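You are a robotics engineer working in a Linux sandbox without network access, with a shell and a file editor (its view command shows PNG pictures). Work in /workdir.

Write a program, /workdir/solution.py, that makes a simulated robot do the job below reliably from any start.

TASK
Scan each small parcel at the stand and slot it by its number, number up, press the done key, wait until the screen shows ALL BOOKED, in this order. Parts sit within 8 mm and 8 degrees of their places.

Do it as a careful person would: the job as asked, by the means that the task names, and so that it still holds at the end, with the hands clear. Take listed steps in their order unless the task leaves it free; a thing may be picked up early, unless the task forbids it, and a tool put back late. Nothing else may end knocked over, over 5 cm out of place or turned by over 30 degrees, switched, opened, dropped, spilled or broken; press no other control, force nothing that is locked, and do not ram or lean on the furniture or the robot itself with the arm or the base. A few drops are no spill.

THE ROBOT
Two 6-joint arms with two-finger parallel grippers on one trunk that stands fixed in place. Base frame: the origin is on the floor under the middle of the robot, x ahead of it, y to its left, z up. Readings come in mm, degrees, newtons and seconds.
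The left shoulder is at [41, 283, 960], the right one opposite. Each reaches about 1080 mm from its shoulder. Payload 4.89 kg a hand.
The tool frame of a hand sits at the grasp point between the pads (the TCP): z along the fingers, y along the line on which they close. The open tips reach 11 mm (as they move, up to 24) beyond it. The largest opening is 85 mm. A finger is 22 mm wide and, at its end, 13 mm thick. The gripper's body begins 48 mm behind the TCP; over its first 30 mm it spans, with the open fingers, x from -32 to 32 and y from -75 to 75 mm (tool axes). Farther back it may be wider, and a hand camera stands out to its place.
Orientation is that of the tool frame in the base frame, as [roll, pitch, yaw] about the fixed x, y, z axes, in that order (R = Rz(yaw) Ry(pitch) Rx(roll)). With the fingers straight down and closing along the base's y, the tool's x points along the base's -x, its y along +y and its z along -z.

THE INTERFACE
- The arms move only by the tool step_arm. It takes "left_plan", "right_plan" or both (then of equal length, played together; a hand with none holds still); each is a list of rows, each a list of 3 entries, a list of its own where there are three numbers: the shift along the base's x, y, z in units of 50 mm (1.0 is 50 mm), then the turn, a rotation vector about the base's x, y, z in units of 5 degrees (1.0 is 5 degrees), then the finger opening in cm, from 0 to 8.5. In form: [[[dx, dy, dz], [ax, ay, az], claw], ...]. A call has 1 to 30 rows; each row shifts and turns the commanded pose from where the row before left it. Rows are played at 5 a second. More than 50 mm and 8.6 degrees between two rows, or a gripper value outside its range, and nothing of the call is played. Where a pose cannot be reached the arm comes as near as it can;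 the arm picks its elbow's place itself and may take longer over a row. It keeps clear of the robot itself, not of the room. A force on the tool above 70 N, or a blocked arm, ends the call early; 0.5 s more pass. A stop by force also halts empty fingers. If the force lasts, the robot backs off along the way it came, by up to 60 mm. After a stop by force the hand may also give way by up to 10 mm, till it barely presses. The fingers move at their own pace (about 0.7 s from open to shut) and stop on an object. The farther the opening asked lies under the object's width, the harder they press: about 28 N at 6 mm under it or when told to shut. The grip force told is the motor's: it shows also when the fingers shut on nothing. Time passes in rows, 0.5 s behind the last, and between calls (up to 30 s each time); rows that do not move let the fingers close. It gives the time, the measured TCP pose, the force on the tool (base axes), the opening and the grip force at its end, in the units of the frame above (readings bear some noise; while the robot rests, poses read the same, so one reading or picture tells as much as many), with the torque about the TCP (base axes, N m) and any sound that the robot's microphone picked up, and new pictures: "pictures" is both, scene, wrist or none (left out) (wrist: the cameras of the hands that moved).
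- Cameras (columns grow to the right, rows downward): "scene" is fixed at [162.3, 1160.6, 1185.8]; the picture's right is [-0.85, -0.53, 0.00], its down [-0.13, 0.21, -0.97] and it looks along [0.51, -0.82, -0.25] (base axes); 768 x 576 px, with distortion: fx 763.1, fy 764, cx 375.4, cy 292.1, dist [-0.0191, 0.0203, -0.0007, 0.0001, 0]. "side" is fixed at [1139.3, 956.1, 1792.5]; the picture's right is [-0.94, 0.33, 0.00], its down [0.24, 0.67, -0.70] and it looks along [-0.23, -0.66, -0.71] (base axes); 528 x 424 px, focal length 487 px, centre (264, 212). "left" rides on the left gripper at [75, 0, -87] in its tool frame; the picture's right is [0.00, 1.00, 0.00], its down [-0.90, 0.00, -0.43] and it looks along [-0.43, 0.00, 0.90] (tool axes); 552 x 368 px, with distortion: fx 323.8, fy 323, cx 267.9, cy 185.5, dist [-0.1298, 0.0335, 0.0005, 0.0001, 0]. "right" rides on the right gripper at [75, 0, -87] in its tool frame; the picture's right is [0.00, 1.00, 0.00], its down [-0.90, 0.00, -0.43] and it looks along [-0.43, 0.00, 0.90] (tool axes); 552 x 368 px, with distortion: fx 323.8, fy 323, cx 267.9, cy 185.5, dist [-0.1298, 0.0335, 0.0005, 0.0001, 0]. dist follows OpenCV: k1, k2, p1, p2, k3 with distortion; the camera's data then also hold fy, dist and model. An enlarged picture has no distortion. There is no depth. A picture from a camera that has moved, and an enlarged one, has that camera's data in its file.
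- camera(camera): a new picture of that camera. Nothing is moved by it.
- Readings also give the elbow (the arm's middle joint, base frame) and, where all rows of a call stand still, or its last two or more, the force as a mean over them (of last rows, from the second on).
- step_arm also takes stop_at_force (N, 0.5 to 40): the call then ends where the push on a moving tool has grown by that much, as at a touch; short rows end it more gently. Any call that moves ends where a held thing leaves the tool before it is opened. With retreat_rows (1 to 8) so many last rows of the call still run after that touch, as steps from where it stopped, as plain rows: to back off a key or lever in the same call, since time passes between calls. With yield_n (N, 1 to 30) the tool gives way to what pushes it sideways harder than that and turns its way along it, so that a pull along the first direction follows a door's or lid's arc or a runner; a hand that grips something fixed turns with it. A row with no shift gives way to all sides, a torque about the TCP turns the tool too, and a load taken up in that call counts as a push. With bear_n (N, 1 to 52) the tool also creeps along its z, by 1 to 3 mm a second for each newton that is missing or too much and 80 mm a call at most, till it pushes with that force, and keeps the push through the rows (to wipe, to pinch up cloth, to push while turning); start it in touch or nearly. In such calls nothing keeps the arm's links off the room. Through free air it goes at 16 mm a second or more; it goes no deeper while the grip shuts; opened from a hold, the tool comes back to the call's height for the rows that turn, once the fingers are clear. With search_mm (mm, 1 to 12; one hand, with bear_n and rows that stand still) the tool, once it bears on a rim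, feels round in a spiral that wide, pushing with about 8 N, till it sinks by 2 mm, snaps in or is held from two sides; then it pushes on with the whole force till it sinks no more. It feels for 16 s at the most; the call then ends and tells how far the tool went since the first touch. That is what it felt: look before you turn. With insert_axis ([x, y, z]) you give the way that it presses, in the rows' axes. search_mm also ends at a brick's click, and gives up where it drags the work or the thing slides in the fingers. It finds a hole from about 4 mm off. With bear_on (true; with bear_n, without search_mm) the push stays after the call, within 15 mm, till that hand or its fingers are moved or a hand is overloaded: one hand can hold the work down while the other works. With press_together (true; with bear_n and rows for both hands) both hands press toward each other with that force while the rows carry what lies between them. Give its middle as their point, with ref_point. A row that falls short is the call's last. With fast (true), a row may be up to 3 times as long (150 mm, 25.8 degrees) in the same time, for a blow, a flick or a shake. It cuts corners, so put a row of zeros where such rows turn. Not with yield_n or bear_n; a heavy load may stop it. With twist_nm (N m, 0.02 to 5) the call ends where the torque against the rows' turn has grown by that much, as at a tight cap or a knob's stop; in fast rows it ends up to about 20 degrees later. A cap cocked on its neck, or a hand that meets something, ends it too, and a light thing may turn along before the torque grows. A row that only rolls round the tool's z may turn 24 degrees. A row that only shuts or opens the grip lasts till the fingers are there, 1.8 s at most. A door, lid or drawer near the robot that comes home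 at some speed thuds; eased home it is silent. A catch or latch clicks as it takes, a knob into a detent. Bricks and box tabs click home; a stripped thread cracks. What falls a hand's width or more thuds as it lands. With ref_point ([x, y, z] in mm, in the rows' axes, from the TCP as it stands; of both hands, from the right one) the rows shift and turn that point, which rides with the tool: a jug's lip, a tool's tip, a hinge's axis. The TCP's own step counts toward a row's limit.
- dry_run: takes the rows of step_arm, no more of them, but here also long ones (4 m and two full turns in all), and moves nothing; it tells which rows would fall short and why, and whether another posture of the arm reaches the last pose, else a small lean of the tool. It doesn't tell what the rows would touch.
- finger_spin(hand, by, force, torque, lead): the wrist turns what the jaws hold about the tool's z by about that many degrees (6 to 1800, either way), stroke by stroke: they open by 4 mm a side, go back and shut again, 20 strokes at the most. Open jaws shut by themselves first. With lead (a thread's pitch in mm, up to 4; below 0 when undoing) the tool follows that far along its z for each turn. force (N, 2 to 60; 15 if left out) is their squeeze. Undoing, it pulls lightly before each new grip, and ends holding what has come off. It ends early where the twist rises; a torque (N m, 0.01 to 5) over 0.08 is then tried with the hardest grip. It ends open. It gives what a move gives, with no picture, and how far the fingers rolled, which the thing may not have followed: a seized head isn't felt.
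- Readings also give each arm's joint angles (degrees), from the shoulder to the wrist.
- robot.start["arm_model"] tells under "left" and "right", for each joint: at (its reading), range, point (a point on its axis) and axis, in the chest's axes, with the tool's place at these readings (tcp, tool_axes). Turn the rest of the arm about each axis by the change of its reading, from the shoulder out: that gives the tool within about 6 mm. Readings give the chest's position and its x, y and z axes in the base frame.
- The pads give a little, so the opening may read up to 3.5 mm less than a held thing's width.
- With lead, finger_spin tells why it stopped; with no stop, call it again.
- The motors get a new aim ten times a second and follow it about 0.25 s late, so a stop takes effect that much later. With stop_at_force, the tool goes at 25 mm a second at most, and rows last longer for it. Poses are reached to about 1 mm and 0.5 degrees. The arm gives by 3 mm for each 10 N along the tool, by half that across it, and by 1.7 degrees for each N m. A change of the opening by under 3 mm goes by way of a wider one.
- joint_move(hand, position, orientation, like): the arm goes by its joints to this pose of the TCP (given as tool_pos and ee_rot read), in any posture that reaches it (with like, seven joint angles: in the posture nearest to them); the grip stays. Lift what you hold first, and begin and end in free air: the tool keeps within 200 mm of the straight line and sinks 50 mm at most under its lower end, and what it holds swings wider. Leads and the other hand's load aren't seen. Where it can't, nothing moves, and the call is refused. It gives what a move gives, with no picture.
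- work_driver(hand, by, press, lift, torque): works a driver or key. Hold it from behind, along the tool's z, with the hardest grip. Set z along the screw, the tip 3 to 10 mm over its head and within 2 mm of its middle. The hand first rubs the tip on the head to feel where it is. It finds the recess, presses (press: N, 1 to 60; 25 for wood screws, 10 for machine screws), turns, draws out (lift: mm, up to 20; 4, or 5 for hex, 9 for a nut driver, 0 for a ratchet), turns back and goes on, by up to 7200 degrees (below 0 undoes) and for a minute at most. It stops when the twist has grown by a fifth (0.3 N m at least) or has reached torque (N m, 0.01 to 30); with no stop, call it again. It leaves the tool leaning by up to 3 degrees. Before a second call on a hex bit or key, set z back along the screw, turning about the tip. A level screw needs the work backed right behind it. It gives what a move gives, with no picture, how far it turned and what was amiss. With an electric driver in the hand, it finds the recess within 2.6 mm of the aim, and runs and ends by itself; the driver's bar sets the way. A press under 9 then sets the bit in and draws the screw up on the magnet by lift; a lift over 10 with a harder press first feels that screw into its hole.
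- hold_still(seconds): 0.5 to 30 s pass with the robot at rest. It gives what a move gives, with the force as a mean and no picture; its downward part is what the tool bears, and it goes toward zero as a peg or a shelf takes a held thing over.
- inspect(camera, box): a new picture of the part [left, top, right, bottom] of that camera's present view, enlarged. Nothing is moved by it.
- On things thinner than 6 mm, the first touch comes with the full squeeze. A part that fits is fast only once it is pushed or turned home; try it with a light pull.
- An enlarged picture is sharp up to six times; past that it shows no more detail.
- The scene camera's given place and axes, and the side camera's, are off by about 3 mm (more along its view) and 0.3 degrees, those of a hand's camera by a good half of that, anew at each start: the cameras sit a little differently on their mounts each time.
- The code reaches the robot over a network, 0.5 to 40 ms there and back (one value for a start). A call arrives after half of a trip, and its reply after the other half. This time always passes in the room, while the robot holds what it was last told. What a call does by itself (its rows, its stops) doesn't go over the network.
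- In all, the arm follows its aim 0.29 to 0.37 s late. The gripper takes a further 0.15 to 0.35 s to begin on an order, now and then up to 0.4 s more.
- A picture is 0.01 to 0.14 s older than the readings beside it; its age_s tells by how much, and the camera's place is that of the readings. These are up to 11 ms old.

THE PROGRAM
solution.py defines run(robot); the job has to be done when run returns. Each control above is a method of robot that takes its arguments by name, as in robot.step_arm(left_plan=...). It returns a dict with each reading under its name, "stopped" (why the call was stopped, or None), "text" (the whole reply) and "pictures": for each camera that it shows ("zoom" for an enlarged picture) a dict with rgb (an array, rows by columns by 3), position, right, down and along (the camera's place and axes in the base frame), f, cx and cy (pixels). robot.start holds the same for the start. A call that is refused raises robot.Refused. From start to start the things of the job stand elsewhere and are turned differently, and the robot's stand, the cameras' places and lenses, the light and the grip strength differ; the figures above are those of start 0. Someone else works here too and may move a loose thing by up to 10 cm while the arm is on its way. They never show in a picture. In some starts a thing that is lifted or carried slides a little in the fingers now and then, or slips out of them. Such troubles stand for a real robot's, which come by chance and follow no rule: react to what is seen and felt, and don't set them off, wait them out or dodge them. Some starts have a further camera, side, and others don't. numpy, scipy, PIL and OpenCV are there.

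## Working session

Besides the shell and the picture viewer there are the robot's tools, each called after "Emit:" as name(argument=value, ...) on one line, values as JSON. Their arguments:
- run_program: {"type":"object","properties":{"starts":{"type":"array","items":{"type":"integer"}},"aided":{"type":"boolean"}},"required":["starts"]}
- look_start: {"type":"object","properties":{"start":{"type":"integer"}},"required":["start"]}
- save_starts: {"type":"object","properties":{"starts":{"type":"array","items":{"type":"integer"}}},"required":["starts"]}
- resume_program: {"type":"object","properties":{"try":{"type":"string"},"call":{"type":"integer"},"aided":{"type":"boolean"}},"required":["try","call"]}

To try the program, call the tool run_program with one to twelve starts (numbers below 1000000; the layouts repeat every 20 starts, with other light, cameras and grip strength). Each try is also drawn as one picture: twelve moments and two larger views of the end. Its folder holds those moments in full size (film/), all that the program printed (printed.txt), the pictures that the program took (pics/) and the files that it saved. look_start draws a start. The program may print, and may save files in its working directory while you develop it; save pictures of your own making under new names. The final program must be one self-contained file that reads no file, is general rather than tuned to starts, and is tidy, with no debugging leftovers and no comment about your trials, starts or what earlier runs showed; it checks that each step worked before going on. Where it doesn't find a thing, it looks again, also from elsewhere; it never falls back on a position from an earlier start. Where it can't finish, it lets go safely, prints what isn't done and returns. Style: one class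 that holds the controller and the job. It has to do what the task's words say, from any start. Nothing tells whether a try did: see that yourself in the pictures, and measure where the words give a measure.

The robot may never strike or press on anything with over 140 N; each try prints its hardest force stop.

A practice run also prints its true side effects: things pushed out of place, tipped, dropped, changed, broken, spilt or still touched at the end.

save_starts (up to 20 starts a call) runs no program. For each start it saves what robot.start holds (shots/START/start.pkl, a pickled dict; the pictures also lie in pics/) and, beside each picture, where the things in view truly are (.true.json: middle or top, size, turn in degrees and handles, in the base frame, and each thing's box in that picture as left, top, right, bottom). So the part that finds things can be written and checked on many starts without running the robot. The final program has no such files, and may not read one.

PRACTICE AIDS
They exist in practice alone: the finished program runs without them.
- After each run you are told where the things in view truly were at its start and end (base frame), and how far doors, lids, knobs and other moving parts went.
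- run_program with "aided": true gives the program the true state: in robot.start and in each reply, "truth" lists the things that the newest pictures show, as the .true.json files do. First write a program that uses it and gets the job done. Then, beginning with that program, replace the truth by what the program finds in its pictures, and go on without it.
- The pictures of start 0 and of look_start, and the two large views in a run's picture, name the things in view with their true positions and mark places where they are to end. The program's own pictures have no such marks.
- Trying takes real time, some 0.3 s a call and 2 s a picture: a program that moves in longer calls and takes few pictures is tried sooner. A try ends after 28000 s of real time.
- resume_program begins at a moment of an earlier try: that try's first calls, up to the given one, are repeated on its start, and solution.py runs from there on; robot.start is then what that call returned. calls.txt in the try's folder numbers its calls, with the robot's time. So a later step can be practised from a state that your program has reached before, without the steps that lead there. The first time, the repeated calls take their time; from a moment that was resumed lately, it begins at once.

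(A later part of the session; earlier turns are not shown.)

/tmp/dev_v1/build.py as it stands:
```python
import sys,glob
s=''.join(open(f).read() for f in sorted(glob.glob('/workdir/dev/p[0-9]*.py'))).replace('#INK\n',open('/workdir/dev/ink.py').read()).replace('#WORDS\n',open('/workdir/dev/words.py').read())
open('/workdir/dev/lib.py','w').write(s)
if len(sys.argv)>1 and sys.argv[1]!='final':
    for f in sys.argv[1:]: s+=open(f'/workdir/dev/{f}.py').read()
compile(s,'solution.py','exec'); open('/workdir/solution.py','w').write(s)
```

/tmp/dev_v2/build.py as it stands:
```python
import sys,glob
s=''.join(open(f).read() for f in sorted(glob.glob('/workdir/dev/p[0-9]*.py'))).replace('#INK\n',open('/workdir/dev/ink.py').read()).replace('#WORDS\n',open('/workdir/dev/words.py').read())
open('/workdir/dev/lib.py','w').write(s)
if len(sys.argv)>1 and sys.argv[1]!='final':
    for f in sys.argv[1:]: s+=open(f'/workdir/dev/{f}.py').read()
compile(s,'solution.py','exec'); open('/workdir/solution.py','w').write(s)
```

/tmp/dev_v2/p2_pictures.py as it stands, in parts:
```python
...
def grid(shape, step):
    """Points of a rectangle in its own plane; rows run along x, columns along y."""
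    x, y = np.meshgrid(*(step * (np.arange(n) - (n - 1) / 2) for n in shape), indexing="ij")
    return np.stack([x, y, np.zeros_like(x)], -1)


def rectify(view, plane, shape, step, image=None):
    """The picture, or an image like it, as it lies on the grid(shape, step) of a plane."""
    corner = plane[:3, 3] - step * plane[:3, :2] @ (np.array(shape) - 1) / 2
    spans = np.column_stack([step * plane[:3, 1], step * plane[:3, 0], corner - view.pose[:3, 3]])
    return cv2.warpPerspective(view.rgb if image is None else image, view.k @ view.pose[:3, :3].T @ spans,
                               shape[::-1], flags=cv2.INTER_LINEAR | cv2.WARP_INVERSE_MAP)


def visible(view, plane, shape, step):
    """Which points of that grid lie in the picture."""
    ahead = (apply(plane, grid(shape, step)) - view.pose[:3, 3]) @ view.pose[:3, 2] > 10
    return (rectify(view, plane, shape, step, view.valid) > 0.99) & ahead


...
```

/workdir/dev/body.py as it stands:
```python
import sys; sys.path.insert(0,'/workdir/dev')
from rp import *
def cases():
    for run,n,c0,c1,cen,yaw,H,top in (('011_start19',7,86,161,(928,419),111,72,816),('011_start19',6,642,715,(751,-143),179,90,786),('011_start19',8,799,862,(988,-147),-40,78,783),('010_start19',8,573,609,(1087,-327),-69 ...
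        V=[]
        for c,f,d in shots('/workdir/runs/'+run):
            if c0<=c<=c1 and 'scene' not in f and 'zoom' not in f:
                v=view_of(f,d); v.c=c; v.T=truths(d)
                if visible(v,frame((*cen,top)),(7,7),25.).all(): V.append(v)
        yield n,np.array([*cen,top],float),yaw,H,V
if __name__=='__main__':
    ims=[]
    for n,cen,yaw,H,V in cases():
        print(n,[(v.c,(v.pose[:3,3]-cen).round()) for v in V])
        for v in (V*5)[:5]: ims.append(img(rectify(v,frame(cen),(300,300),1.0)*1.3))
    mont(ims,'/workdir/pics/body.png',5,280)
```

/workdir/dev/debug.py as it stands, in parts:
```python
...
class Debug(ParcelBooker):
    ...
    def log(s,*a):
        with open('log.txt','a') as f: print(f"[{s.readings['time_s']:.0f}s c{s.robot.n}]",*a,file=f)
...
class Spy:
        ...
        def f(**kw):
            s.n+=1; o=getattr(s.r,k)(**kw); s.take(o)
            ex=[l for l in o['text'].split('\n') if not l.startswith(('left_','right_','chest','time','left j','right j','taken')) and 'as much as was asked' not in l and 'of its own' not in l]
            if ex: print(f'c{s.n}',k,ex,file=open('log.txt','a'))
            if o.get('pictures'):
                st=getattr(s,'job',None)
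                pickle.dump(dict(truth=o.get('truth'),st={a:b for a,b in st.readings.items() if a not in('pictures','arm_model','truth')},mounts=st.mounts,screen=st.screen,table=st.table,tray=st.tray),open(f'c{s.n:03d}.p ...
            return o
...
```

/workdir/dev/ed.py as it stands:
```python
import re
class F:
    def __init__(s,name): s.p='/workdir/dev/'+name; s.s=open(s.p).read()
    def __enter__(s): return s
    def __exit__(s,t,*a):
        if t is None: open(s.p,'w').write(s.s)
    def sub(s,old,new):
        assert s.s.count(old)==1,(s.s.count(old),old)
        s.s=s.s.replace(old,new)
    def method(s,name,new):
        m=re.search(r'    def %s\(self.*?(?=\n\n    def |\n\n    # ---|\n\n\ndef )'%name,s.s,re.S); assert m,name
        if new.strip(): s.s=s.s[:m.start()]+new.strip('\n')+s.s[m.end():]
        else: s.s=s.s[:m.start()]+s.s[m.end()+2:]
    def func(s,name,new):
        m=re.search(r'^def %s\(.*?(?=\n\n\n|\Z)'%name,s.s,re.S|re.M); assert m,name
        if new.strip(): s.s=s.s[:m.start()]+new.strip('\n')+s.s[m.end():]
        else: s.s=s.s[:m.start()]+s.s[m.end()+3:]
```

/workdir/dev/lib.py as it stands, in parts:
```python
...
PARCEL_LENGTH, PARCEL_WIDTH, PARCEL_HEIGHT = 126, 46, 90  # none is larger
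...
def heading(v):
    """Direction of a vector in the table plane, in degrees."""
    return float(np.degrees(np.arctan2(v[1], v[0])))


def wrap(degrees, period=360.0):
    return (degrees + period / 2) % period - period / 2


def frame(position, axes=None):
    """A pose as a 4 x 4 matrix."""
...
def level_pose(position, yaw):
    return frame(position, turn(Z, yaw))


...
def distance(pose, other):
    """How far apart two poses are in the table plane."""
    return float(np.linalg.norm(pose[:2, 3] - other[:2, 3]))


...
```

View /workdir/pics/body.png

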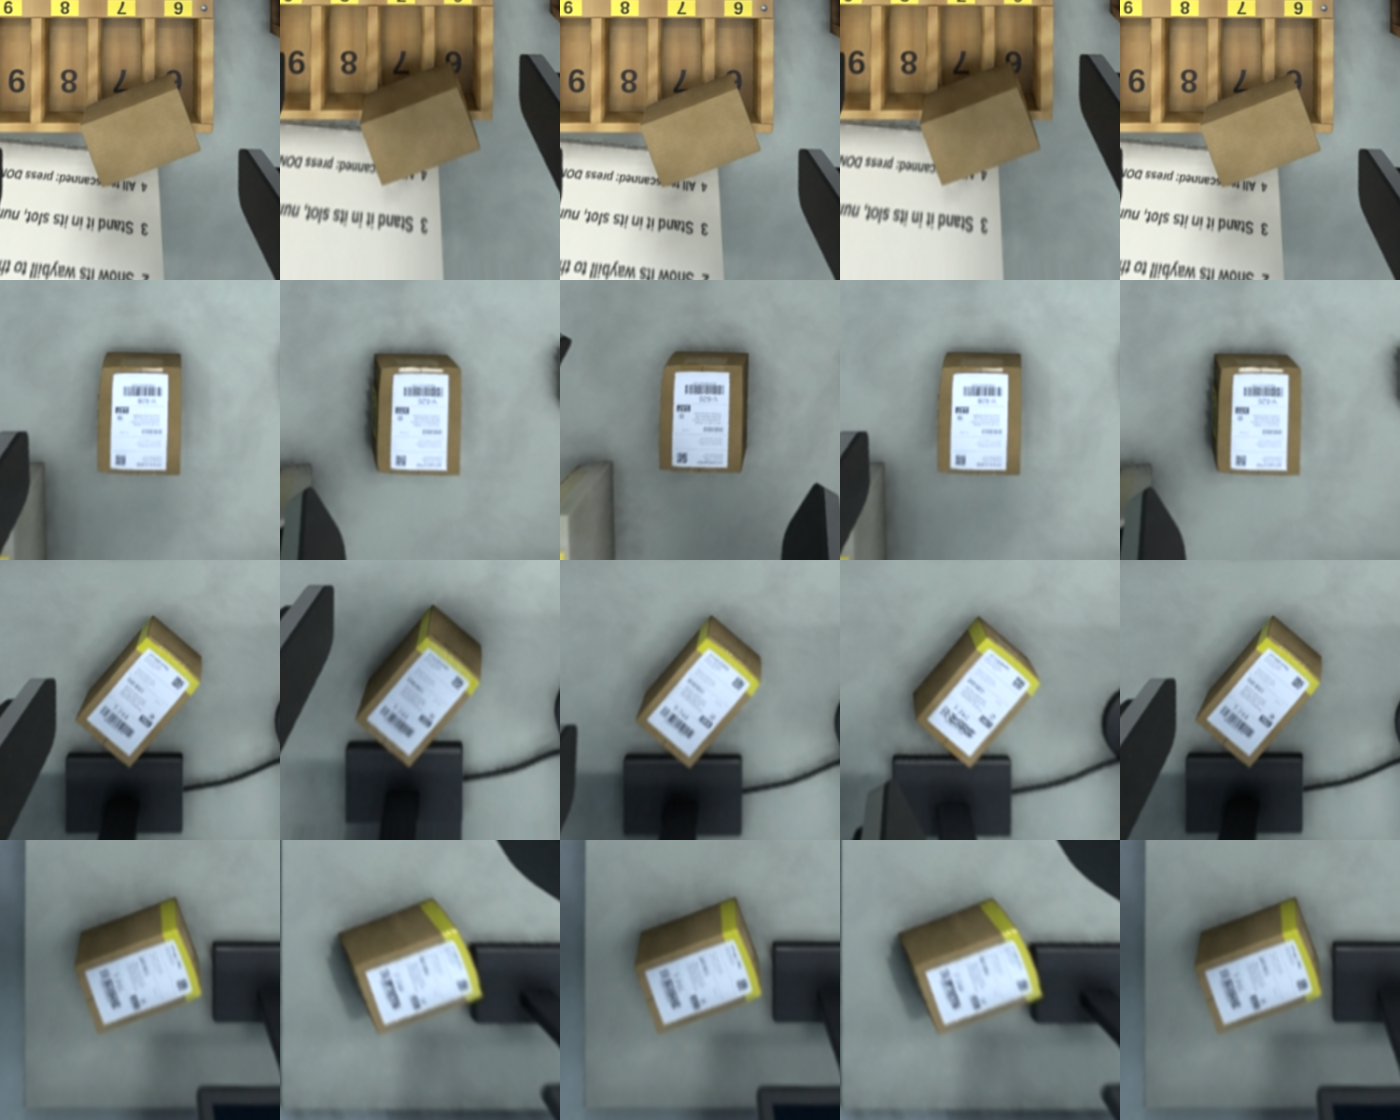

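```bash
cd /workdir; cat >> dev/p2_pictures.py <<'EOF'
EOF
cat > /tmp/e.py <<'EOF'
import sys; sys.path.insert(0,'/workdir/dev')
from ed import F
with F('p2_pictures.py') as f:
    f.s=f.s.rstrip('\n')+'''


def edge_maps(views, plane, size, step):
    """How clearly (0 to 1) the views agree on edges that lie in a plane: those across its x, and across its y."""
    total, count = np.zeros((2, size, size), np.float32), np.zeros((size, size), np.float32)
    for view in views:
        shade = np.log(np.maximum(rectify(view, plane, (size, size), step), 0) + 20)
        seen = cv2.erode(np.uint8(visible(view, plane, (size, size), step)), np.ones((7, 7)))
        for part, (rows, columns) in zip(total, ((1, 0), (0, 1))):
            slope = cv2.blur(cv2.Sobel(shade, -1, columns, rows), (1 + 4 * rows, 1 + 4 * columns))
            strength = cv2.dilate(np.abs(slope).max(2) / step, np.ones((1 + 2 * rows, 1 + 2 * columns)))
            part += seen * np.log(np.tanh(4 * strength) + 0.05)
        count += seen
    return np.exp(total / np.maximum(count, 1)) * (count > 1)


def rectangles(views, middle, width, half, yaws, step):
    """For each turn, the best place near a point for a level side of a parcel: (score, pose) with x along it."""
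    size = round(2 * half / step)
    long, short = round(0.95 * PARCEL_LENGTH / step / 2), round(width / step / 2)
    for yaw in yaws:
        plane = level_pose(middle, yaw)
        ends, sides = edge_maps(views, plane, size, step)
        ends = cv2.dilate(cv2.blur(ends, (2 * short - 3, 1)), np.ones((2 * round(2 / step) + 1, 1)))
        sides = cv2.blur(sides, (1, 2 * long - 5))
        four = np.array([np.roll(part, sign * shift, axis) for sign in (1, -1)
                         for part, shift, axis in ((ends, long, 0), (sides, short, 1))])
        scores = (four.min(0) + four.mean(0))[long:-long, short:-short] / 2
        row, column = np.unravel_index(scores.argmax(), scores.shape)
        yield scores.max(), plane @ frame(grid((size, size), step)[row + long, column + short])


'''
EOF
python3 /tmp/e.py; python3 dev/build.py debug; cat > /tmp/t.py <<'EOF'
import sys,time; sys.path.insert(0,'/workdir/dev')
from body import *
for n,cen,yaw,H,V in cases():
    for z in (784,818):
        t=time.time(); mid=np.r_[cen[:2]+(-60,40),z]
        R=sorted(rectangles(V,mid,H,280,range(0,180,4),2.0),key=lambda r:-r[0])
        s,P=R[0]; other=[r for r in R if distance(r[1],P)>30][0]
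        s2,P2=max(rectangles(V,P[:3,3],H,80,heading(P[:,0])+np.arange(-4,5),1.0),key=lambda r:r[0])
        print(n,z,'%.2f'%s,P[:3,3]-cen,'%.0f'%wrap(heading(P[:,0])-yaw,180),'other %.2f'%other[0],other[1][:3,3],'fine %.2f'%s2,P2[:3,3]-cen,'%.0f'%wrap(heading(P2[:,0])-yaw,180),'%.1fs'%(time.time()-t))
EOF
python3 /tmp/t.py
```

```text
7 784 0.96 [-65. -83. -32.] 69 other 0.88 [770.5 627.6 784. ] fine 0.94 [-63.5 -81.5 -32. ] 69 3.4s
7 818 1.01 [-4.3  1.   2. ] 1 other 0.89 [841. 342. 818.] fine 1.01 [-4.6  0.4  2. ] 0 3.4s
6 784 1.02 [-7.  1. -2.] 1 other 0.84 [706.2 178.  784. ] fine 1.02 [ 1.5  0.4 -2. ] 0 4.9s
6 818 0.83 [-58.5 298.5  32. ] -39 other 0.70 [ 728. -140.  818.] fine 0.79 [-60.7 299.8  32. ] -40 5.2s
8 784 1.01 [-1.1 -0.3  1. ] 0 other 0.99 [ 753. -136.  784.] fine 1.02 [ 1.2 -2.9  1. ] -1 6.1s
8 818 0.90 [-128.4  280.4   35. ] 36 other 0.77 [ 952.8 -147.4  818. ] fine 0.93 [-126.9  279.8   35. ] 37 6.5sTraceback (most recent call last):
  File "/tmp/t.py", line 7, in <module>
    s,P=R[0]; other=[r for r in R if distance(r[1],P)>30][0]
                    ~~~~~~~~~~~~~~~~~~~~~~~~~~~~~~~~~~~~~^^^
IndexError: list index out of range
```

```bash
cd /workdir; cat > /tmp/t.py <<'EOF'
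import sys,time; sys.path.insert(0,'/workdir/dev')
from body import *
import lib,inspect
src=inspect.getsource(lib.edge_maps)
C=list(cases())
for g in (2,1,0.6):
  exec(src.replace('4 * strength',f'{g} * strength'),lib.__dict__); print('gain',g)
  for n,cen,yaw,H,V in C:
    for z in (784,818):
        t=time.time(); mid=np.r_[cen[:2]+(-60,40),z]
        R=sorted(rectangles(V,mid,H,280,range(0,180,4),2.0),key=lambda r:-r[0])
        s,P=R[0]; other=([r for r in R if distance(r[1],P)>30]+[(0,P)])[0]
        s2,P2=max(rectangles(V,P[:3,3],H,80,heading(P[:,0])+np.arange(-4,5),1.0),key=lambda r:r[0])
        print(n,z,'%.2f'%s,P[:2,3]-cen[:2],'%.0f'%wrap(heading(P[:,0])-yaw,180),'other %.2f'%other[0],other[1][:2,3],'fine %.2f'%s2,P2[:2,3]-cen[:2],'%.0f'%wrap(heading(P2[:,0])-yaw,180))
EOF
python3 /tmp/t.py
```

```text
gain 2
7 784 0.86 [-63. -81.] 69 other 0.67 [838.  428.9] fine 0.84 [-63.5 -80.5] 69
7 818 0.86 [-4.3  1. ] 1 other 0.74 [842.6 339.5] fine 0.88 [-4.6  0.4] 0
6 784 0.92 [-7.  1.] 1 other 0.64 [709.  178.2] fine 0.92 [0.5 0.5] 1
6 818 0.63 [-52.6 300.3] -35 other 0.54 [ 728. -140.] fine 0.61 [-53.5 301.6] -35
8 784 0.87 [-2.6  1. ] 0 other 0.83 [ 751. -136.] fine 0.91 [ 2.  -3.6] 0
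8 818 0.77 [-128.4  280.4] 36 other 0.59 [ 957.4 -151.3] fine 0.82 [-127.9  279.8] 38
8 784 0.74 [-2.5  1.8] 1 other 0.00 [1084.5 -325.2] fine 0.77 [-2.2 -0.8] -3
8 818 0.52 [-35.8  12.3] -27 other 0.50 [1054.6 -245. ] fine 0.50 [-35.2  13.8] -24
gain 1
7 784 0.64 [-65. -81.] 69 other 0.49 [763.7 251.5] fine 0.62 [-63.5 -80.5] 69
7 818 0.58 [-4.3  1. ] 1 other 0.51 [839. 340.] fine 0.65 [-4.6  0.4] 0
6 784 0.68 [-7.  1.] 1 other 0.42 [710.5 177. ] fine 0.73 [-8.5  0.6] -1
6 818 0.42 [-54.  296.2] -27 other 0.39 [ 726. -140.] fine 0.44 [-41.5 301. ] -23
8 784 0.63 [ 3.5 -4.1] 0 other 0.60 [ 748.6 -135.6] fine 0.68 [ 3.5 -4.8] 0
8 818 0.57 [-128.4  280.4] 36 other 0.44 [1051.3 -158.3] fine 0.66 [-127.9  279.8] 39
8 784 0.50 [-2.5  1.8] 1 other 0.00 [1084.5 -325.2] fine 0.52 [-3.4  3. ] -3
8 818 0.38 [-32.4  82. ] -19 other 0.35 [1051.2 -314.7] fine 0.40 [-32.9  85.5] -21
gain 0.6
7 784 0.45 [-65. -81.] 69 other 0.36 [763.7 251.5] fine 0.44 [-63.5 -80.5] 69
7 818 0.40 [-4.3  1. ] 1 other 0.36 [839. 340.] fine 0.45 [-4.6  0.4] 0
6 784 0.48 [-7.  1.] 1 other 0.29 [710.5 177. ] fine 0.54 [-8.5  0.5] 0
6 818 0.29 [-54.  296.2] -27 other 0.28 [644.  66.] fine 0.32 [-44.2 302.2] -23
8 784 0.45 [ 3.5 -4.1] 0 other 0.44 [ 748.6 -135.6] fine 0.50 [ 3.5 -4.8] 0
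8 818 0.42 [-128.4  280.4] 36 other 0.32 [1051.3 -158.3] fine 0.50 [-127.9  279.8] 39
8 784 0.35 [-2.5  1.8] 1 other 0.00 [1084.5 -325.2] fine 0.37 [-3.4  3. ] -3
8 818 0.28 [-32.4  82. ] -19 other 0.25 [1051.1 -312.9] fine 0.31 [-33.   84.5] -20
```

```bash
cd /workdir/dev; wc -l *.py; cat p0_head.py; cat build.py; cat ed.py
```

```text
    30 base.py
    16 base2.py
    16 body.py
     6 build.py
    71 debug.py
    17 ed.py
    20 evlab.py
    54 exp1.py
    31 geo.py
    62 ink.py
  1432 lib.py
    44 mkoutlines.py
    18 mkstate.py
    33 mktemplates.py
    24 mkwords.py
    15 mont.py
    48 p0_head.py
   131 p1_geometry.py
   164 p2_pictures.py
   286 p3_prints.py
    48 p4_screen.py
   675 p5_job.py
    53 plansim.py
    23 rp.py
     8 scr.py
    11 state.py
   261 vis.py
     6 vt.py
    20 words.py
  3623 total
"""Books in small parcels: scans each at the stand, stands it in its numbered slot, then presses the done key.

Lengths are in mm and angles in degrees. Poses are 4 x 4 matrices in the base frame; a parcel's pose is that of
the number label on its top, with x along the parcel and z up."""
import functools
import itertools
from types import SimpleNamespace

import cv2
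import numpy as np
from scipy.ndimage import map_coordinates
from scipy.optimize import least_squares
from scipy.spatial.transform import Rotation

X, Y, Z = np.eye(3)
CORNERS = np.array(list(itertools.product((-1.0, 1.0), repeat=3)))
HANDS = ("left", "right")
NUMBERS = range(1, 11)

# The robot.
TOOL_TO_HAND = np.diag([-1.0, 1.0, -1.0])
CAMERA_PLACE, CAMERA_SLOPE = np.array([-75.0, 0.0, 87.0]), 25.5
WIDE_OPEN, SHUT = 85, 0
FINGER_REACH = 25

# The things of the job.
PARCEL_LENGTH, PARCEL_WIDTH, PARCEL_HEIGHT = 126, 46, 90  # none is larger
SLOT_PITCH, ROW_PITCH = 70, 156
TRAY_HEIGHT, SLOT_DEPTH = 34, 28
KEY_HEIGHT = 27
SCREEN_LEAN = 18

# The room that the fixed things take: from the first tag, the key's top, the scanner's window, the screen's count.
TRAY_BOX = (-13, -4.7 * SLOT_PITCH, -TRAY_HEIGHT), (2 * ROW_PITCH, 0.7 * SLOT_PITCH, 0)
KEY_BOX = (-42, -42, -KEY_HEIGHT), (42, 42, 0)
SCANNER_BOX = (-4, -35, -26), (135, 35, 30)
STAND_BOX = (35, -35, -190), (160, 35, 0)
SCREEN_BOX = (-20, -115, -170), (80, 115, 110)

# Outlines of the numbers on the parcels' labels and the tray's tags, in fifths of a mm from the top left corner.
#INK
PRINTS = {"label": ((34, 50), LABEL_INK), "tag": ((34, 20), TAG_INK)}
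UNDERLINE = 17.3  # from the middle of a label

# Outlines of the words that matter on the screen. Its numbers are in the type of the tags.
#WORDS


import sys,glob
s=''.join(open(f).read() for f in sorted(glob.glob('/workdir/dev/p[0-9]*.py'))).replace('#INK\n',open('/workdir/dev/ink.py').read()).replace('#WORDS\n',open('/workdir/dev/words.py').read())
open('/workdir/dev/lib.py','w').write(s)
if len(sys.argv)>1 and sys.argv[1]!='final':
    for f in sys.argv[1:]: s+=open(f'/workdir/dev/{f}.py').read()
compile(s,'solution.py','exec'); open('/workdir/solution.py','w').write(s)
import re
class F:
    def __init__(s,name): s.p='/workdir/dev/'+name; s.s=open(s.p).read()
    def __enter__(s): return s
    def __exit__(s,t,*a):
        if t is None: open(s.p,'w').write(s.s)
    def sub(s,old,new):
        assert s.s.count(old)==1,(s.s.count(old),old)
        s.s=s.s.replace(old,new)
    def method(s,name,new):
        m=re.search(r'    def %s\(self.*?(?=\n\n    def |\n\n    # ---|\n\n\ndef )'%name,s.s,re.S); assert m,name
        if new.strip(): s.s=s.s[:m.start()]+new.strip('\n')+s.s[m.end():]
        else: s.s=s.s[:m.start()]+s.s[m.end()+2:]
    def func(s,name,new):
        m=re.search(r'^def %s\(.*?(?=\n\n\n|\Z)'%name,s.s,re.S|re.M); assert m,name
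        if new.strip(): s.s=s.s[:m.start()]+new.strip('\n')+s.s[m.end():]
        else: s.s=s.s[:m.start()]+s.s[m.end()+3:]
```

```bash
cd /workdir/dev; sed -n 1,420p p5_job.py
```

```text
# ---------------------------------------------------------------- the job

class ParcelBooker:
    """Controller and job. A step that fails raises RuntimeError; the job then looks again and plans anew."""

    def __init__(self, robot):
        self.robot = robot
        self.readings = dict(robot.start)
        chest = np.array(robot.start["chest position"])
        self.arms = {hand: arm_geometry(robot.start["arm_model"][hand], chest) for hand in HANDS}
        self.mounts = {hand: np.eye(4) for hand in HANDS}
        self.claws = {hand: WIDE_OPEN for hand in HANDS}
        self.loads = {hand: None for hand in HANDS}
        self.tray = self.table = self.scanner = self.screen = self.key = None
        self.parcels = {number: SimpleNamespace(number=number, pose=None, certainty=None, height=PARCEL_HEIGHT,
                                                scanned=False, lost_at=None, tries=0, failed=[]) for number in NUMBERS}
        self.footprints, self.snags = [], []
        self.working = "left"

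    # ------------------------------------------------------------ moving

    def pose(self, hand):
        axes = Rotation.from_euler("xyz", self.readings[f"{hand}_ee_rot"], degrees=True).as_matrix()
        return frame(self.readings[f"{hand}_tool_pos"], axes @ TOOL_TO_HAND)

    def opening(self, hand):
        return self.readings[f"{hand}_gripper_width"]

    def reaches(self, hand, pose, spare=6, roll=160):
        _, spare_there, roll_there = arm_posture(self.arms[hand], pose)
        return spare_there > spare and abs(roll_there) < roll

    def between(self, hand, begin, end, pace=45.0):
        """Poses from one to another, a row apart, turning the way round that the wrist allows."""
        angles = []
        for pose in (begin, end):
            yaw, pitch, roll = Rotation.from_matrix(pose[:3, :3]).as_euler("ZYX", degrees=True)
            azimuth, _, wrist = arm_posture(self.arms[hand], pose)
            angles.append(np.array([azimuth + wrist + wrap(yaw - azimuth - wrist), -pitch, roll]))
        shift, swing = end[:3, 3] - begin[:3, 3], angles[1] - angles[0]
        count = int(max(np.linalg.norm(shift) / pace, np.abs(swing).sum() / 8)) + 1
        return [hand_pose(begin[:3, 3] + part * shift, *(angles[0] + part * swing))
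                for part in np.arange(1, count + 1) / count]

    def play(self, hand, poses, **options):
        """Plays poses as rows. Tells whether a touch, asked for in the options, ended them."""
        rows = [[((end - begin)[:3, 3] / 50).tolist(),
                 (Rotation.from_matrix(end[:3, :3] @ begin[:3, :3].T).as_rotvec(degrees=True) / 5).tolist(),
                 self.claws[hand] / 10] for begin, end in zip([self.pose(hand)] + poses, poses)]
        for first in range(0, len(rows), 30):
            reply = self.robot.step_arm(**{f"{hand}_plan": rows[first:first + 30]}, **options)
            self.readings.update(reply)
            self.check_load(hand)
            if reply["stopped"] and "stop_at_force" in options and "as much as was asked" in reply["stopped"]:
                return True
            if reply["stopped"]:
                raise RuntimeError(f"the {hand} arm was stopped: {reply['stopped']}")
        return False

    def move(self, hand, *waypoints, pace=45.0):
        """Goes along straight lines through the waypoints and comes to rest at the last."""
        poses = [self.pose(hand)]
        for waypoint in waypoints:
            poses += self.between(hand, poses[-1], waypoint, pace)
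        self.play(hand, poses[1:] + poses[-1:])
        if np.linalg.norm((self.pose(hand) - waypoints[-1])[:3, 3]) > 15:
            raise RuntimeError(f"the {hand} hand fell short of its goal")

    def settle(self, hand, goal):
        """Goes to a pose nearby and takes out what error is left."""
        for _ in range(4):
            self.move(hand, goal, pace=25.0)
            if distance(self.pose(hand), goal) < 0.5 and abs(self.pose(hand)[2, 3] - goal[2, 3]) < 1.5:
                break

    def feel(self, hand, goal, force):
        """Goes slowly to a pose. Tells whether it touched something on the way."""
        return self.play(hand, self.between(hand, self.pose(hand), goal, 5.0), stop_at_force=force)

    def set_claw(self, hand, opening):
        self.claws[hand] = opening
        self.play(hand, [self.pose(hand)] * 2)

    def parcel_boxes(self, but=None):
        return [parcel.pose @ parcel_box(parcel.height) for parcel in self.parcels.values()
                if parcel.pose is not None and parcel is not but]

    def obstacles(self, but=None):
        """Boxes round all that is known to stand on the table."""
        fixtures = ((self.tray, TRAY_BOX), (self.key, KEY_BOX), (self.scanner, SCANNER_BOX), (self.scanner, STAND_BOX),
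                    (self.screen, SCREEN_BOX))
        return self.parcel_boxes(but) + [pose @ box(*ends) for pose, ends in fixtures if pose is not None]

    def ceiling(self, but=None):
        """The level above which there is no parcel."""
        return max([self.table + TRAY_HEIGHT - SLOT_DEPTH + PARCEL_HEIGHT]
                   + [apply(part, CORNERS)[:, 2].max() for part in self.parcel_boxes(but)])

    def hand_boxes(self, hand):
        """The gripper and its load, in the hand's frame."""
        load = self.loads[hand]
        if load is None:
            return gripper_boxes(self.claws[hand])
        return np.concatenate([gripper_boxes(PARCEL_WIDTH), [load.hold @ parcel_box(load.parcel.height)]])

    def go_round(self, hand, goal):
        """Goes to a pose above the parcels by a way that keeps clear of what stands on the table."""
        here, boxes, obstacles = self.pose(hand), self.hand_boxes(hand), self.obstacles()
        enough = min(20, gap(here @ boxes, obstacles), gap(goal @ boxes, obstacles)) - 2
        routes = [[goal]]
        for shift in (-70 * X, 50 * Z, 60 * Z - 50 * X, -150 * X, 140 * Z - 100 * X):
            routes += [[shifted(here, shift), goal], [shifted(goal, shift), goal],
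                       [shifted(here, shift), shifted(goal, shift), goal]]
        for route in routes:
            poses = [pose for begin, end in zip([here] + route, route) for pose in self.between(hand, begin, end, 25)]
            if all(self.reaches(hand, pose, 0, 173) and gap(pose @ boxes, obstacles) > enough for pose in poses):
                return self.move(hand, *route, pace=45.0 if self.loads[hand] is None else 35.0)
        raise RuntimeError(f"the {hand} hand has no clear way to its goal")

    def rise(self, hand):
        """Goes straight up till the hand is above anything that may stand or lie on the table."""
        here = self.pose(hand)
        poses = [shifted(here, lift * Z) for lift in np.arange(self.table + 205 - here[2, 3], 10, -10)]
        for pose in poses:
            if self.reaches(hand, pose, 0, 180):
                return self.move(hand, pose, pace=25.0)

    def watch_pose(self):
        """The pose from which the right hand reads the screen."""
        return aimed(apply(self.screen, (-440, -280, 170)), apply(self.screen, (0, 0, 35)))

    def is_at(self, hand, pose):
        return np.abs(self.pose(hand) - pose).max() < 8

    def take_turn(self, hand, goal):
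        """Gets the other hand out of this one's way: to its own side, or the right one to where it sees the screen."""
        self.working, other = hand, "right" if hand == "left" else "left"
        waits = [hand_pose(self.arms[other].base * (1, 1.25, 1) + (480, 0, 100))]
        if other == "right" and self.screen is not None \
                and min(distance(self.watch_pose(), pose) for pose in (goal, self.pose(hand))) > 240:
            waits.append(self.watch_pose())
        if not any(self.is_at(other, pose) for pose in waits):
            self.go_round(other, waits[-1])

    def travel(self, hand, goal):
        self.take_turn(hand, goal)
        self.go_round(hand, goal)

    # ------------------------------------------------------------ looking

    def look(self, hand):
        view = make_view(self.robot.camera(camera=hand)["pictures"][hand], self.mounts[hand])
        hide(view, self.pose(hand) @ gripper_boxes(round(self.opening(hand)))[:6])
        return view

    def views(self, hand, poses):
        """Pictures from those of the poses that the hand can reach."""
        for pose in poses:
            if self.reaches(hand, pose):
                self.travel(hand, pose)
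                yield self.look(hand)

    def views_round(self, hand, point):
        """Pictures of a point from all sides and at different slopes."""
        turns = ((0, -15, 200), (-70, 0, 210), (-35, 18, 260), (35, 18, 260), (70, 0, 210), (0, 0, 300))
        return self.views(hand, [aimed(point - turn(Z, yaw) @ turn(Y, -CAMERA_SLOPE - pitch) @ (-Z * (far + 90)), point)
                                 for yaw, pitch, far in turns])

    def find_tray(self):
        """Finds the tray, and with its tags the error of the left camera's mount."""
        search = [hand_pose((x, y, 1080)) for x in (620, 760, 480) for y in (330, 130, 530)]
        for view in self.views("left", search):
            found = (tray_in(view, z) for z in (770, 700, 840))
            tray = next((tray for tray in found if tray is not None), None)
            if tray is None:
                continue
            middle = apply(tray, tag_place(3) + ROW_PITCH / 2 * X)
            mount, places = fit_mount([fit for view in self.views_round("left", middle) for fit in tags_in(view, tray)])
            if len(places) > 5 and tray_through(places)[1] < 2:
                self.mounts["left"], self.tray = mount, tray_through(places)[0]
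                self.table = self.tray[2, 3] - TRAY_HEIGHT
                return
        raise RuntimeError("the tray was not found")

    def find_bar(self, hand, pixels_in, name):
        """Finds the scanner's window or the screen's green line, looking ahead from several places."""
        side = np.sign(self.arms[hand].base[1])
        eyes = [np.array([500, side * y, self.table + 320]) for y in (230, 30, 430)]
        search = [aimed(eye, eye + turn(Z, -side * yaw) @ (500, 0, -190)) for yaw in (10, 40, -20) for eye in eyes]
        sightings = []
        for view in self.views(hand, search):
            pixels = pixels_in(view)
            if pixels is not None:
                for earlier in sightings[::-1]:
                    pose = locate_bar([earlier, (view, pixels)])
                    if pose is not None and 60 < pose[2, 3] - self.table < 300:
                        return pose
                sightings.append((view, pixels))
        raise RuntimeError(f"the {name} was not found")

    def find_key(self):
        """Finds the done key: first where it was last seen, then all over the table."""
        z = self.table + KEY_HEIGHT
        search = [hand_pose((x, y, z + 290)) for x in (640, 780) for y in (60, -120, 300)]
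        if self.key is not None:
            search.insert(0, shifted(self.key, (-20, 0, 170)))
        for view in self.views("left", search):
            self.note_parcels(view)
            place = green_key(view, z)
            if place is not None:
                self.key = frame(place)
                return
        raise RuntimeError("the done key was not found")

    def labels_in(self, view, any_slope=False):
        """The labels in a view: those that are where they were believed to be, then any others."""
        def good(fit, least):
            return fit.score > least and fit.share > 0.8 and 10 < fit.pose[2, 3] - self.table < 200 and underlined(fit)

        known = [fit_label(view, parcel.number, parcel.pose) for parcel in self.parcels.values()
                 if parcel.pose is not None and visible(view, parcel.pose, (5, 3), 12.0).all()]
        fits = [fit for fit in known if good(fit, 0.93)]
        z = self.table + PARCEL_HEIGHT - 8
        half = min(330, 1.1 * (view.pose[2, 3] - z))
        for guess in print_candidates(view, "label", frame(on_level(view, view.k[:2, 2], z)[0]), half, 16):
            if all(distance(guess, fit.pose) > 25 for fit in fits):
                fit = read_print(view, "label", guess)
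                if good(fit, 0.88) and fit.pose[2, 3] > self.table + 55:
                    fits.append(fit_label(view, fit.number, fit.pose))
        if any_slope:
            places = [fit.pose[:3, 3] for fit in fits] + [apply(self.tray, tag_place(number)) for number in NUMBERS]
            fits += [fit for fit in sloping_labels(view, places) if good(fit, 0.93) and fit.share > 0.99]
        return list({fit.number: fit for fit in sorted(fits, key=lambda fit: fit.score)}.values())

    def note_parcels(self, view, any_slope=False):
        """Brings the parcels' poses up to date with a view. Gives the numbers seen."""
        held = [load.parcel.number for load in self.loads.values() if load]
        fits = [fit for fit in self.labels_in(view, any_slope) if fit.number not in held]
        for fit in fits:
            parcel, place, certainty = self.parcels[fit.number], fit.pose[:3, 3], certainty_of(fit)
            if parcel.pose is not None:
                change = place - parcel.pose[:3, 3]
                doubt = np.linalg.inv(certainty) + np.linalg.inv(parcel.certainty)
                if change @ np.linalg.solve(doubt, change) < 9:
                    certainty = certainty + parcel.certainty / 2
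                    place = place - np.linalg.solve(certainty, parcel.certainty / 2 @ change)
            parcel.pose, parcel.certainty = frame(place, fit.pose[:3, :3]), certainty
            height = place[2] - self.table - (TRAY_HEIGHT - SLOT_DEPTH) * self.over_tray(parcel.pose)
            if tilt_of(parcel.pose) < 1 and 55 < height < PARCEL_HEIGHT + 5:
                parcel.height = height
                self.footprints.append(place[:2])
        return [fit.number for fit in fits]

    def see_again(self, hand, parcel):
        """Makes sure with a new picture, or a second from higher up, that a parcel is at hand."""
        if parcel.number not in self.note_parcels(self.look(hand)):
            self.rise(hand)
            if parcel.number not in self.note_parcels(self.look(hand), any_slope=True):
                parcel.pose, parcel.lost_at = None, self.pose(hand)[:3, 3]
                raise RuntimeError(f"parcel {parcel.number} is not where it should be")

    def calibrate_right(self):
        """Finds the error of the right camera's mount from the parcels' labels."""
        search = [hand_pose((x, y, self.table + 340)) for x in (640, 780) for y in (-300, -100, -500)]
        for view in self.views("right", search):
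            places = [fit.pose[:3, 3] for fit in self.labels_in(view)]
            if len(places) > 2:
                middle = np.mean(sorted(places, key=lambda place: place[0])[:5], 0)
                mount, _ = fit_mount([fit for view in self.views_round("right", middle) for fit in self.labels_in(view)])
                if mount is not None:
                    self.mounts["right"] = mount
                    return
        raise RuntimeError("too few parcels were found")

    def missing(self):
        return [parcel for parcel in self.parcels.values() if parcel.pose is None]

    def find_parcels(self):
        """Looks over the table till every parcel has been seen."""
        z = self.table + 320
        for hand, ys, yaw in (("right", (-330, -110), 0), ("left", (20, 330), 0),
                              ("right", (-520, -200), 30), ("left", (150, -80), -30)):
            for view in self.views(hand, [hand_pose((x, y, z), yaw, pitch) for y in ys
                                          for x, pitch in ((620, -5), (800, 5))]):
                self.note_parcels(view, any_slope=any(parcel.tries for parcel in self.missing()))
                if not self.missing():
                    return

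    def search(self, parcel):
        """Looks for a parcel round the place where it was lost: from above, then from all sides in case it fell."""
        place = np.r_[parcel.lost_at[:2], self.table]
        hand = min(HANDS, key=lambda hand: np.linalg.norm(place - self.arms[hand].base))
        above = [hand_pose(place + (-back, 0, 280)) for back in (60, 160)]
        sides = [hand_pose(place + turn(Z, yaw) @ (-back, 0, 185), yaw) for back in (130, 40, 220)
                 for yaw in (0, 50, 100, 150, -150, -100, -50)]
        for view in self.views(hand, above + sides):
            if parcel.number in self.note_parcels(view, any_slope=True):
                return
        self.find_parcels()

    def read_screen(self):
        """What the screen says. Looks for the screen anew if it can't be read where it was."""
        lens = self.robot.start["pictures"]["right"]
        bounds = [round(lens[middle] + side * part * lens["f"]) for side in (-1, 1)
                  for middle, part in (("cx", 0.33), ("cy", 0.26))]
        for attempt in range(4):
            if attempt > 1:
                self.screen = self.find_bar("right", count_line, "screen")
            if not self.is_at("right", self.watch_pose()):
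                self.go_round("right", self.watch_pose())
            zoom = self.robot.inspect(camera="right", box=bounds)["pictures"]["zoom"]
            text = screen_text(make_view(zoom, self.mounts["right"]), self.screen)
            if text:
                return text
        raise RuntimeError("the screen can't be read")

    def screen_comes_to(self, words, seconds):
        """Tells whether the screen's message comes to end in these words within so many seconds."""
        for _ in range(seconds):
            self.readings.update(self.robot.hold_still(seconds=1))
            self.check_load("left")
            if self.read_screen().message[-len(words):] == words:
                return True
        return False

    # ------------------------------------------------------------ the tray

    def slot(self, number):
        """The pose of the middle of a slot's floor."""
        return self.tray @ frame(tag_place(number) + (ROW_PITCH / 2, 0, -SLOT_DEPTH))

    def over_tray(self, pose):
        return bool(np.all(np.abs(apply(np.linalg.inv(self.tray @ box(*TRAY_BOX)), pose[:3, 3])[:2]) < 1))

    def is_slotted(self, parcel):
        if parcel.pose is None:
            return False
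        relative = np.linalg.inv(self.slot(parcel.number)) @ parcel.pose
        return np.hypot(*relative[:2, 3]) < 6 and abs(wrap(heading(relative[:, 0]), 180)) < 6 \
            and tilt_of(relative) < 1 and relative[2, 3] < PARCEL_HEIGHT + 5

    def check_tray(self):
        """Looks whether every parcel still stands in its slot."""
        middle = self.slot(3)[:3, 3] + ROW_PITCH / 2 * X
        seen = set()
        for view in self.views("left", [hand_pose(middle + (-70, aside, 260)) for aside in (90, -90, 0)]):
            seen.update(self.note_parcels(view))
        for number in set(NUMBERS) - seen:
            self.parcels[number].pose, self.parcels[number].lost_at = None, self.slot(number)[:3, 3]

    def standing(self, parcel, hold, floor):
        """The hand's pose that stands a held parcel on a floor, with the hand's x along the floor's."""
        return floor @ level_pose(parcel.height * Z, 0 if hold[0, 0] > 0 else 180) @ np.linalg.inv(hold)

    # ------------------------------------------------------------ planning

    def lift_for(self, parcel):
        """How far to lift a parcel for it to pass over the others."""
        return self.ceiling(but=parcel) + 16 - apply(parcel.pose @ parcel_box(parcel.height), CORNERS)[:, 2].min()

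    def grasp_styles(self, hand, parcel, for_slot):
        """Ways to set the hand on a parcel's top, easiest first.

        Each has its effort, a name, the hand's pose, and the way along the parcel's sides by which it comes and goes."""
        pitches, rolls, offsets = ((0, 10), (0,), (0, 12)) if for_slot else \
            ((0, 10, 20, 28, 36, 44), (0, 5, 10), (0, 12, 24, 34, 44))
        pitches, rolls, offsets = (sorted({*sizes, *(-size for size in sizes)}) for sizes in (pitches, rolls, offsets))
        along, across = parcel.pose[:3, :2].T
        styles = []
        for yaw, pitch, roll in itertools.product((0, 180), pitches, rolls):
            top = parcel.pose @ hand_pose(0, yaw, pitch, roll)
            lean = tilt_of(top)
            for offset, way in itertools.product(offsets * (lean < 46), [Z] + [top[:3, 2]] * (abs(pitch) > 10)):
                name = hand, yaw, offset
                effort = (abs(pitch) + lean) / 16 + abs(roll) / 2 + (offset / 15) ** 2 + (way is not Z) \
                    + 4 * parcel.failed.count(name)
                way = way - (way @ across) * across
                styles.append((effort, name, shifted(top, offset * along), way / way[2]))
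        return sorted(styles, key=lambda style: style[0])

    def plan_grasp(self, hand, parcel, for_slot, limit=np.inf):
        """The best grasp across a parcel's top, or None. One that is not for the slot may lean, to reach farther."""
        own = parcel.pose @ parcel_box(parcel.height)
        near = [part for part in self.obstacles(but=parcel) if gap([part], [own]) < 220]
        near.append(frame((*own[:2, 3], self.table)) @ box((-400, -400, -40), (400, 400, 0)))
        best, snug, lift = None, min(0, gap([own], near)), self.lift_for(parcel) - 8
        for effort, name, top, way in self.grasp_styles(hand, parcel, for_slot):
            if effort >= limit:
                break
            if not (self.reaches(hand, top) and self.reaches(hand, shifted(top, lift * way))):
                continue
            if gap(swept([own], way), near) < snug - 2 or gap(swept(top @ gripper_boxes(49), way), near) < -4:
                continue
            effort += max(0, abs(arm_posture(self.arms[hand], top)[2]) - 100) / 40
            askew = 15 * abs(top[:3, 2] @ parcel.pose[:3, 1])
            for depth in (14, 10, 6, 2, -2):
                pose = shifted(top, -depth * parcel.pose[:3, 2])
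                room, opening = max((min((opening - PARCEL_WIDTH) / 2 - askew + 0.5,
                                         gap(swept(pose @ gripper_boxes(opening), way), near) + 1), opening)
                                    for opening in (49, 51, 53, 56, 60, 66))
                room = min(room, gap(pose @ gripper_boxes(opening)[6:], [own]) + 2)
                if for_slot:
                    room = min(room, self.room_at_slot(parcel, np.linalg.inv(pose) @ parcel.pose) + 2)
                cost = effort + (14 - depth) / 6 + 0.6 * max(0, 5 - room) ** 2
                if room > 1 and cost < limit:
                    limit = cost
                    best = SimpleNamespace(hand=hand, parcel=parcel, for_slot=for_slot, pose=pose, way=way,
                                           opening=opening, cost=cost, room=room, name=name)
                if room >= 5:
                    break
        return best

    def room_at_slot(self, parcel, hold):
        """The gap to the other parcels as the left hand lets go of one in its slot."""
        pose = self.standing(parcel, hold, self.slot(parcel.number))
        if not self.reaches("left", shifted(pose, PARCEL_HEIGHT * Z), 2):
            return -np.inf
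        boxes = [*gripper_boxes(PARCEL_WIDTH + 6), hold @ parcel_box(parcel.height)]
        return gap(pose @ boxes, self.parcel_boxes(but=parcel))
```

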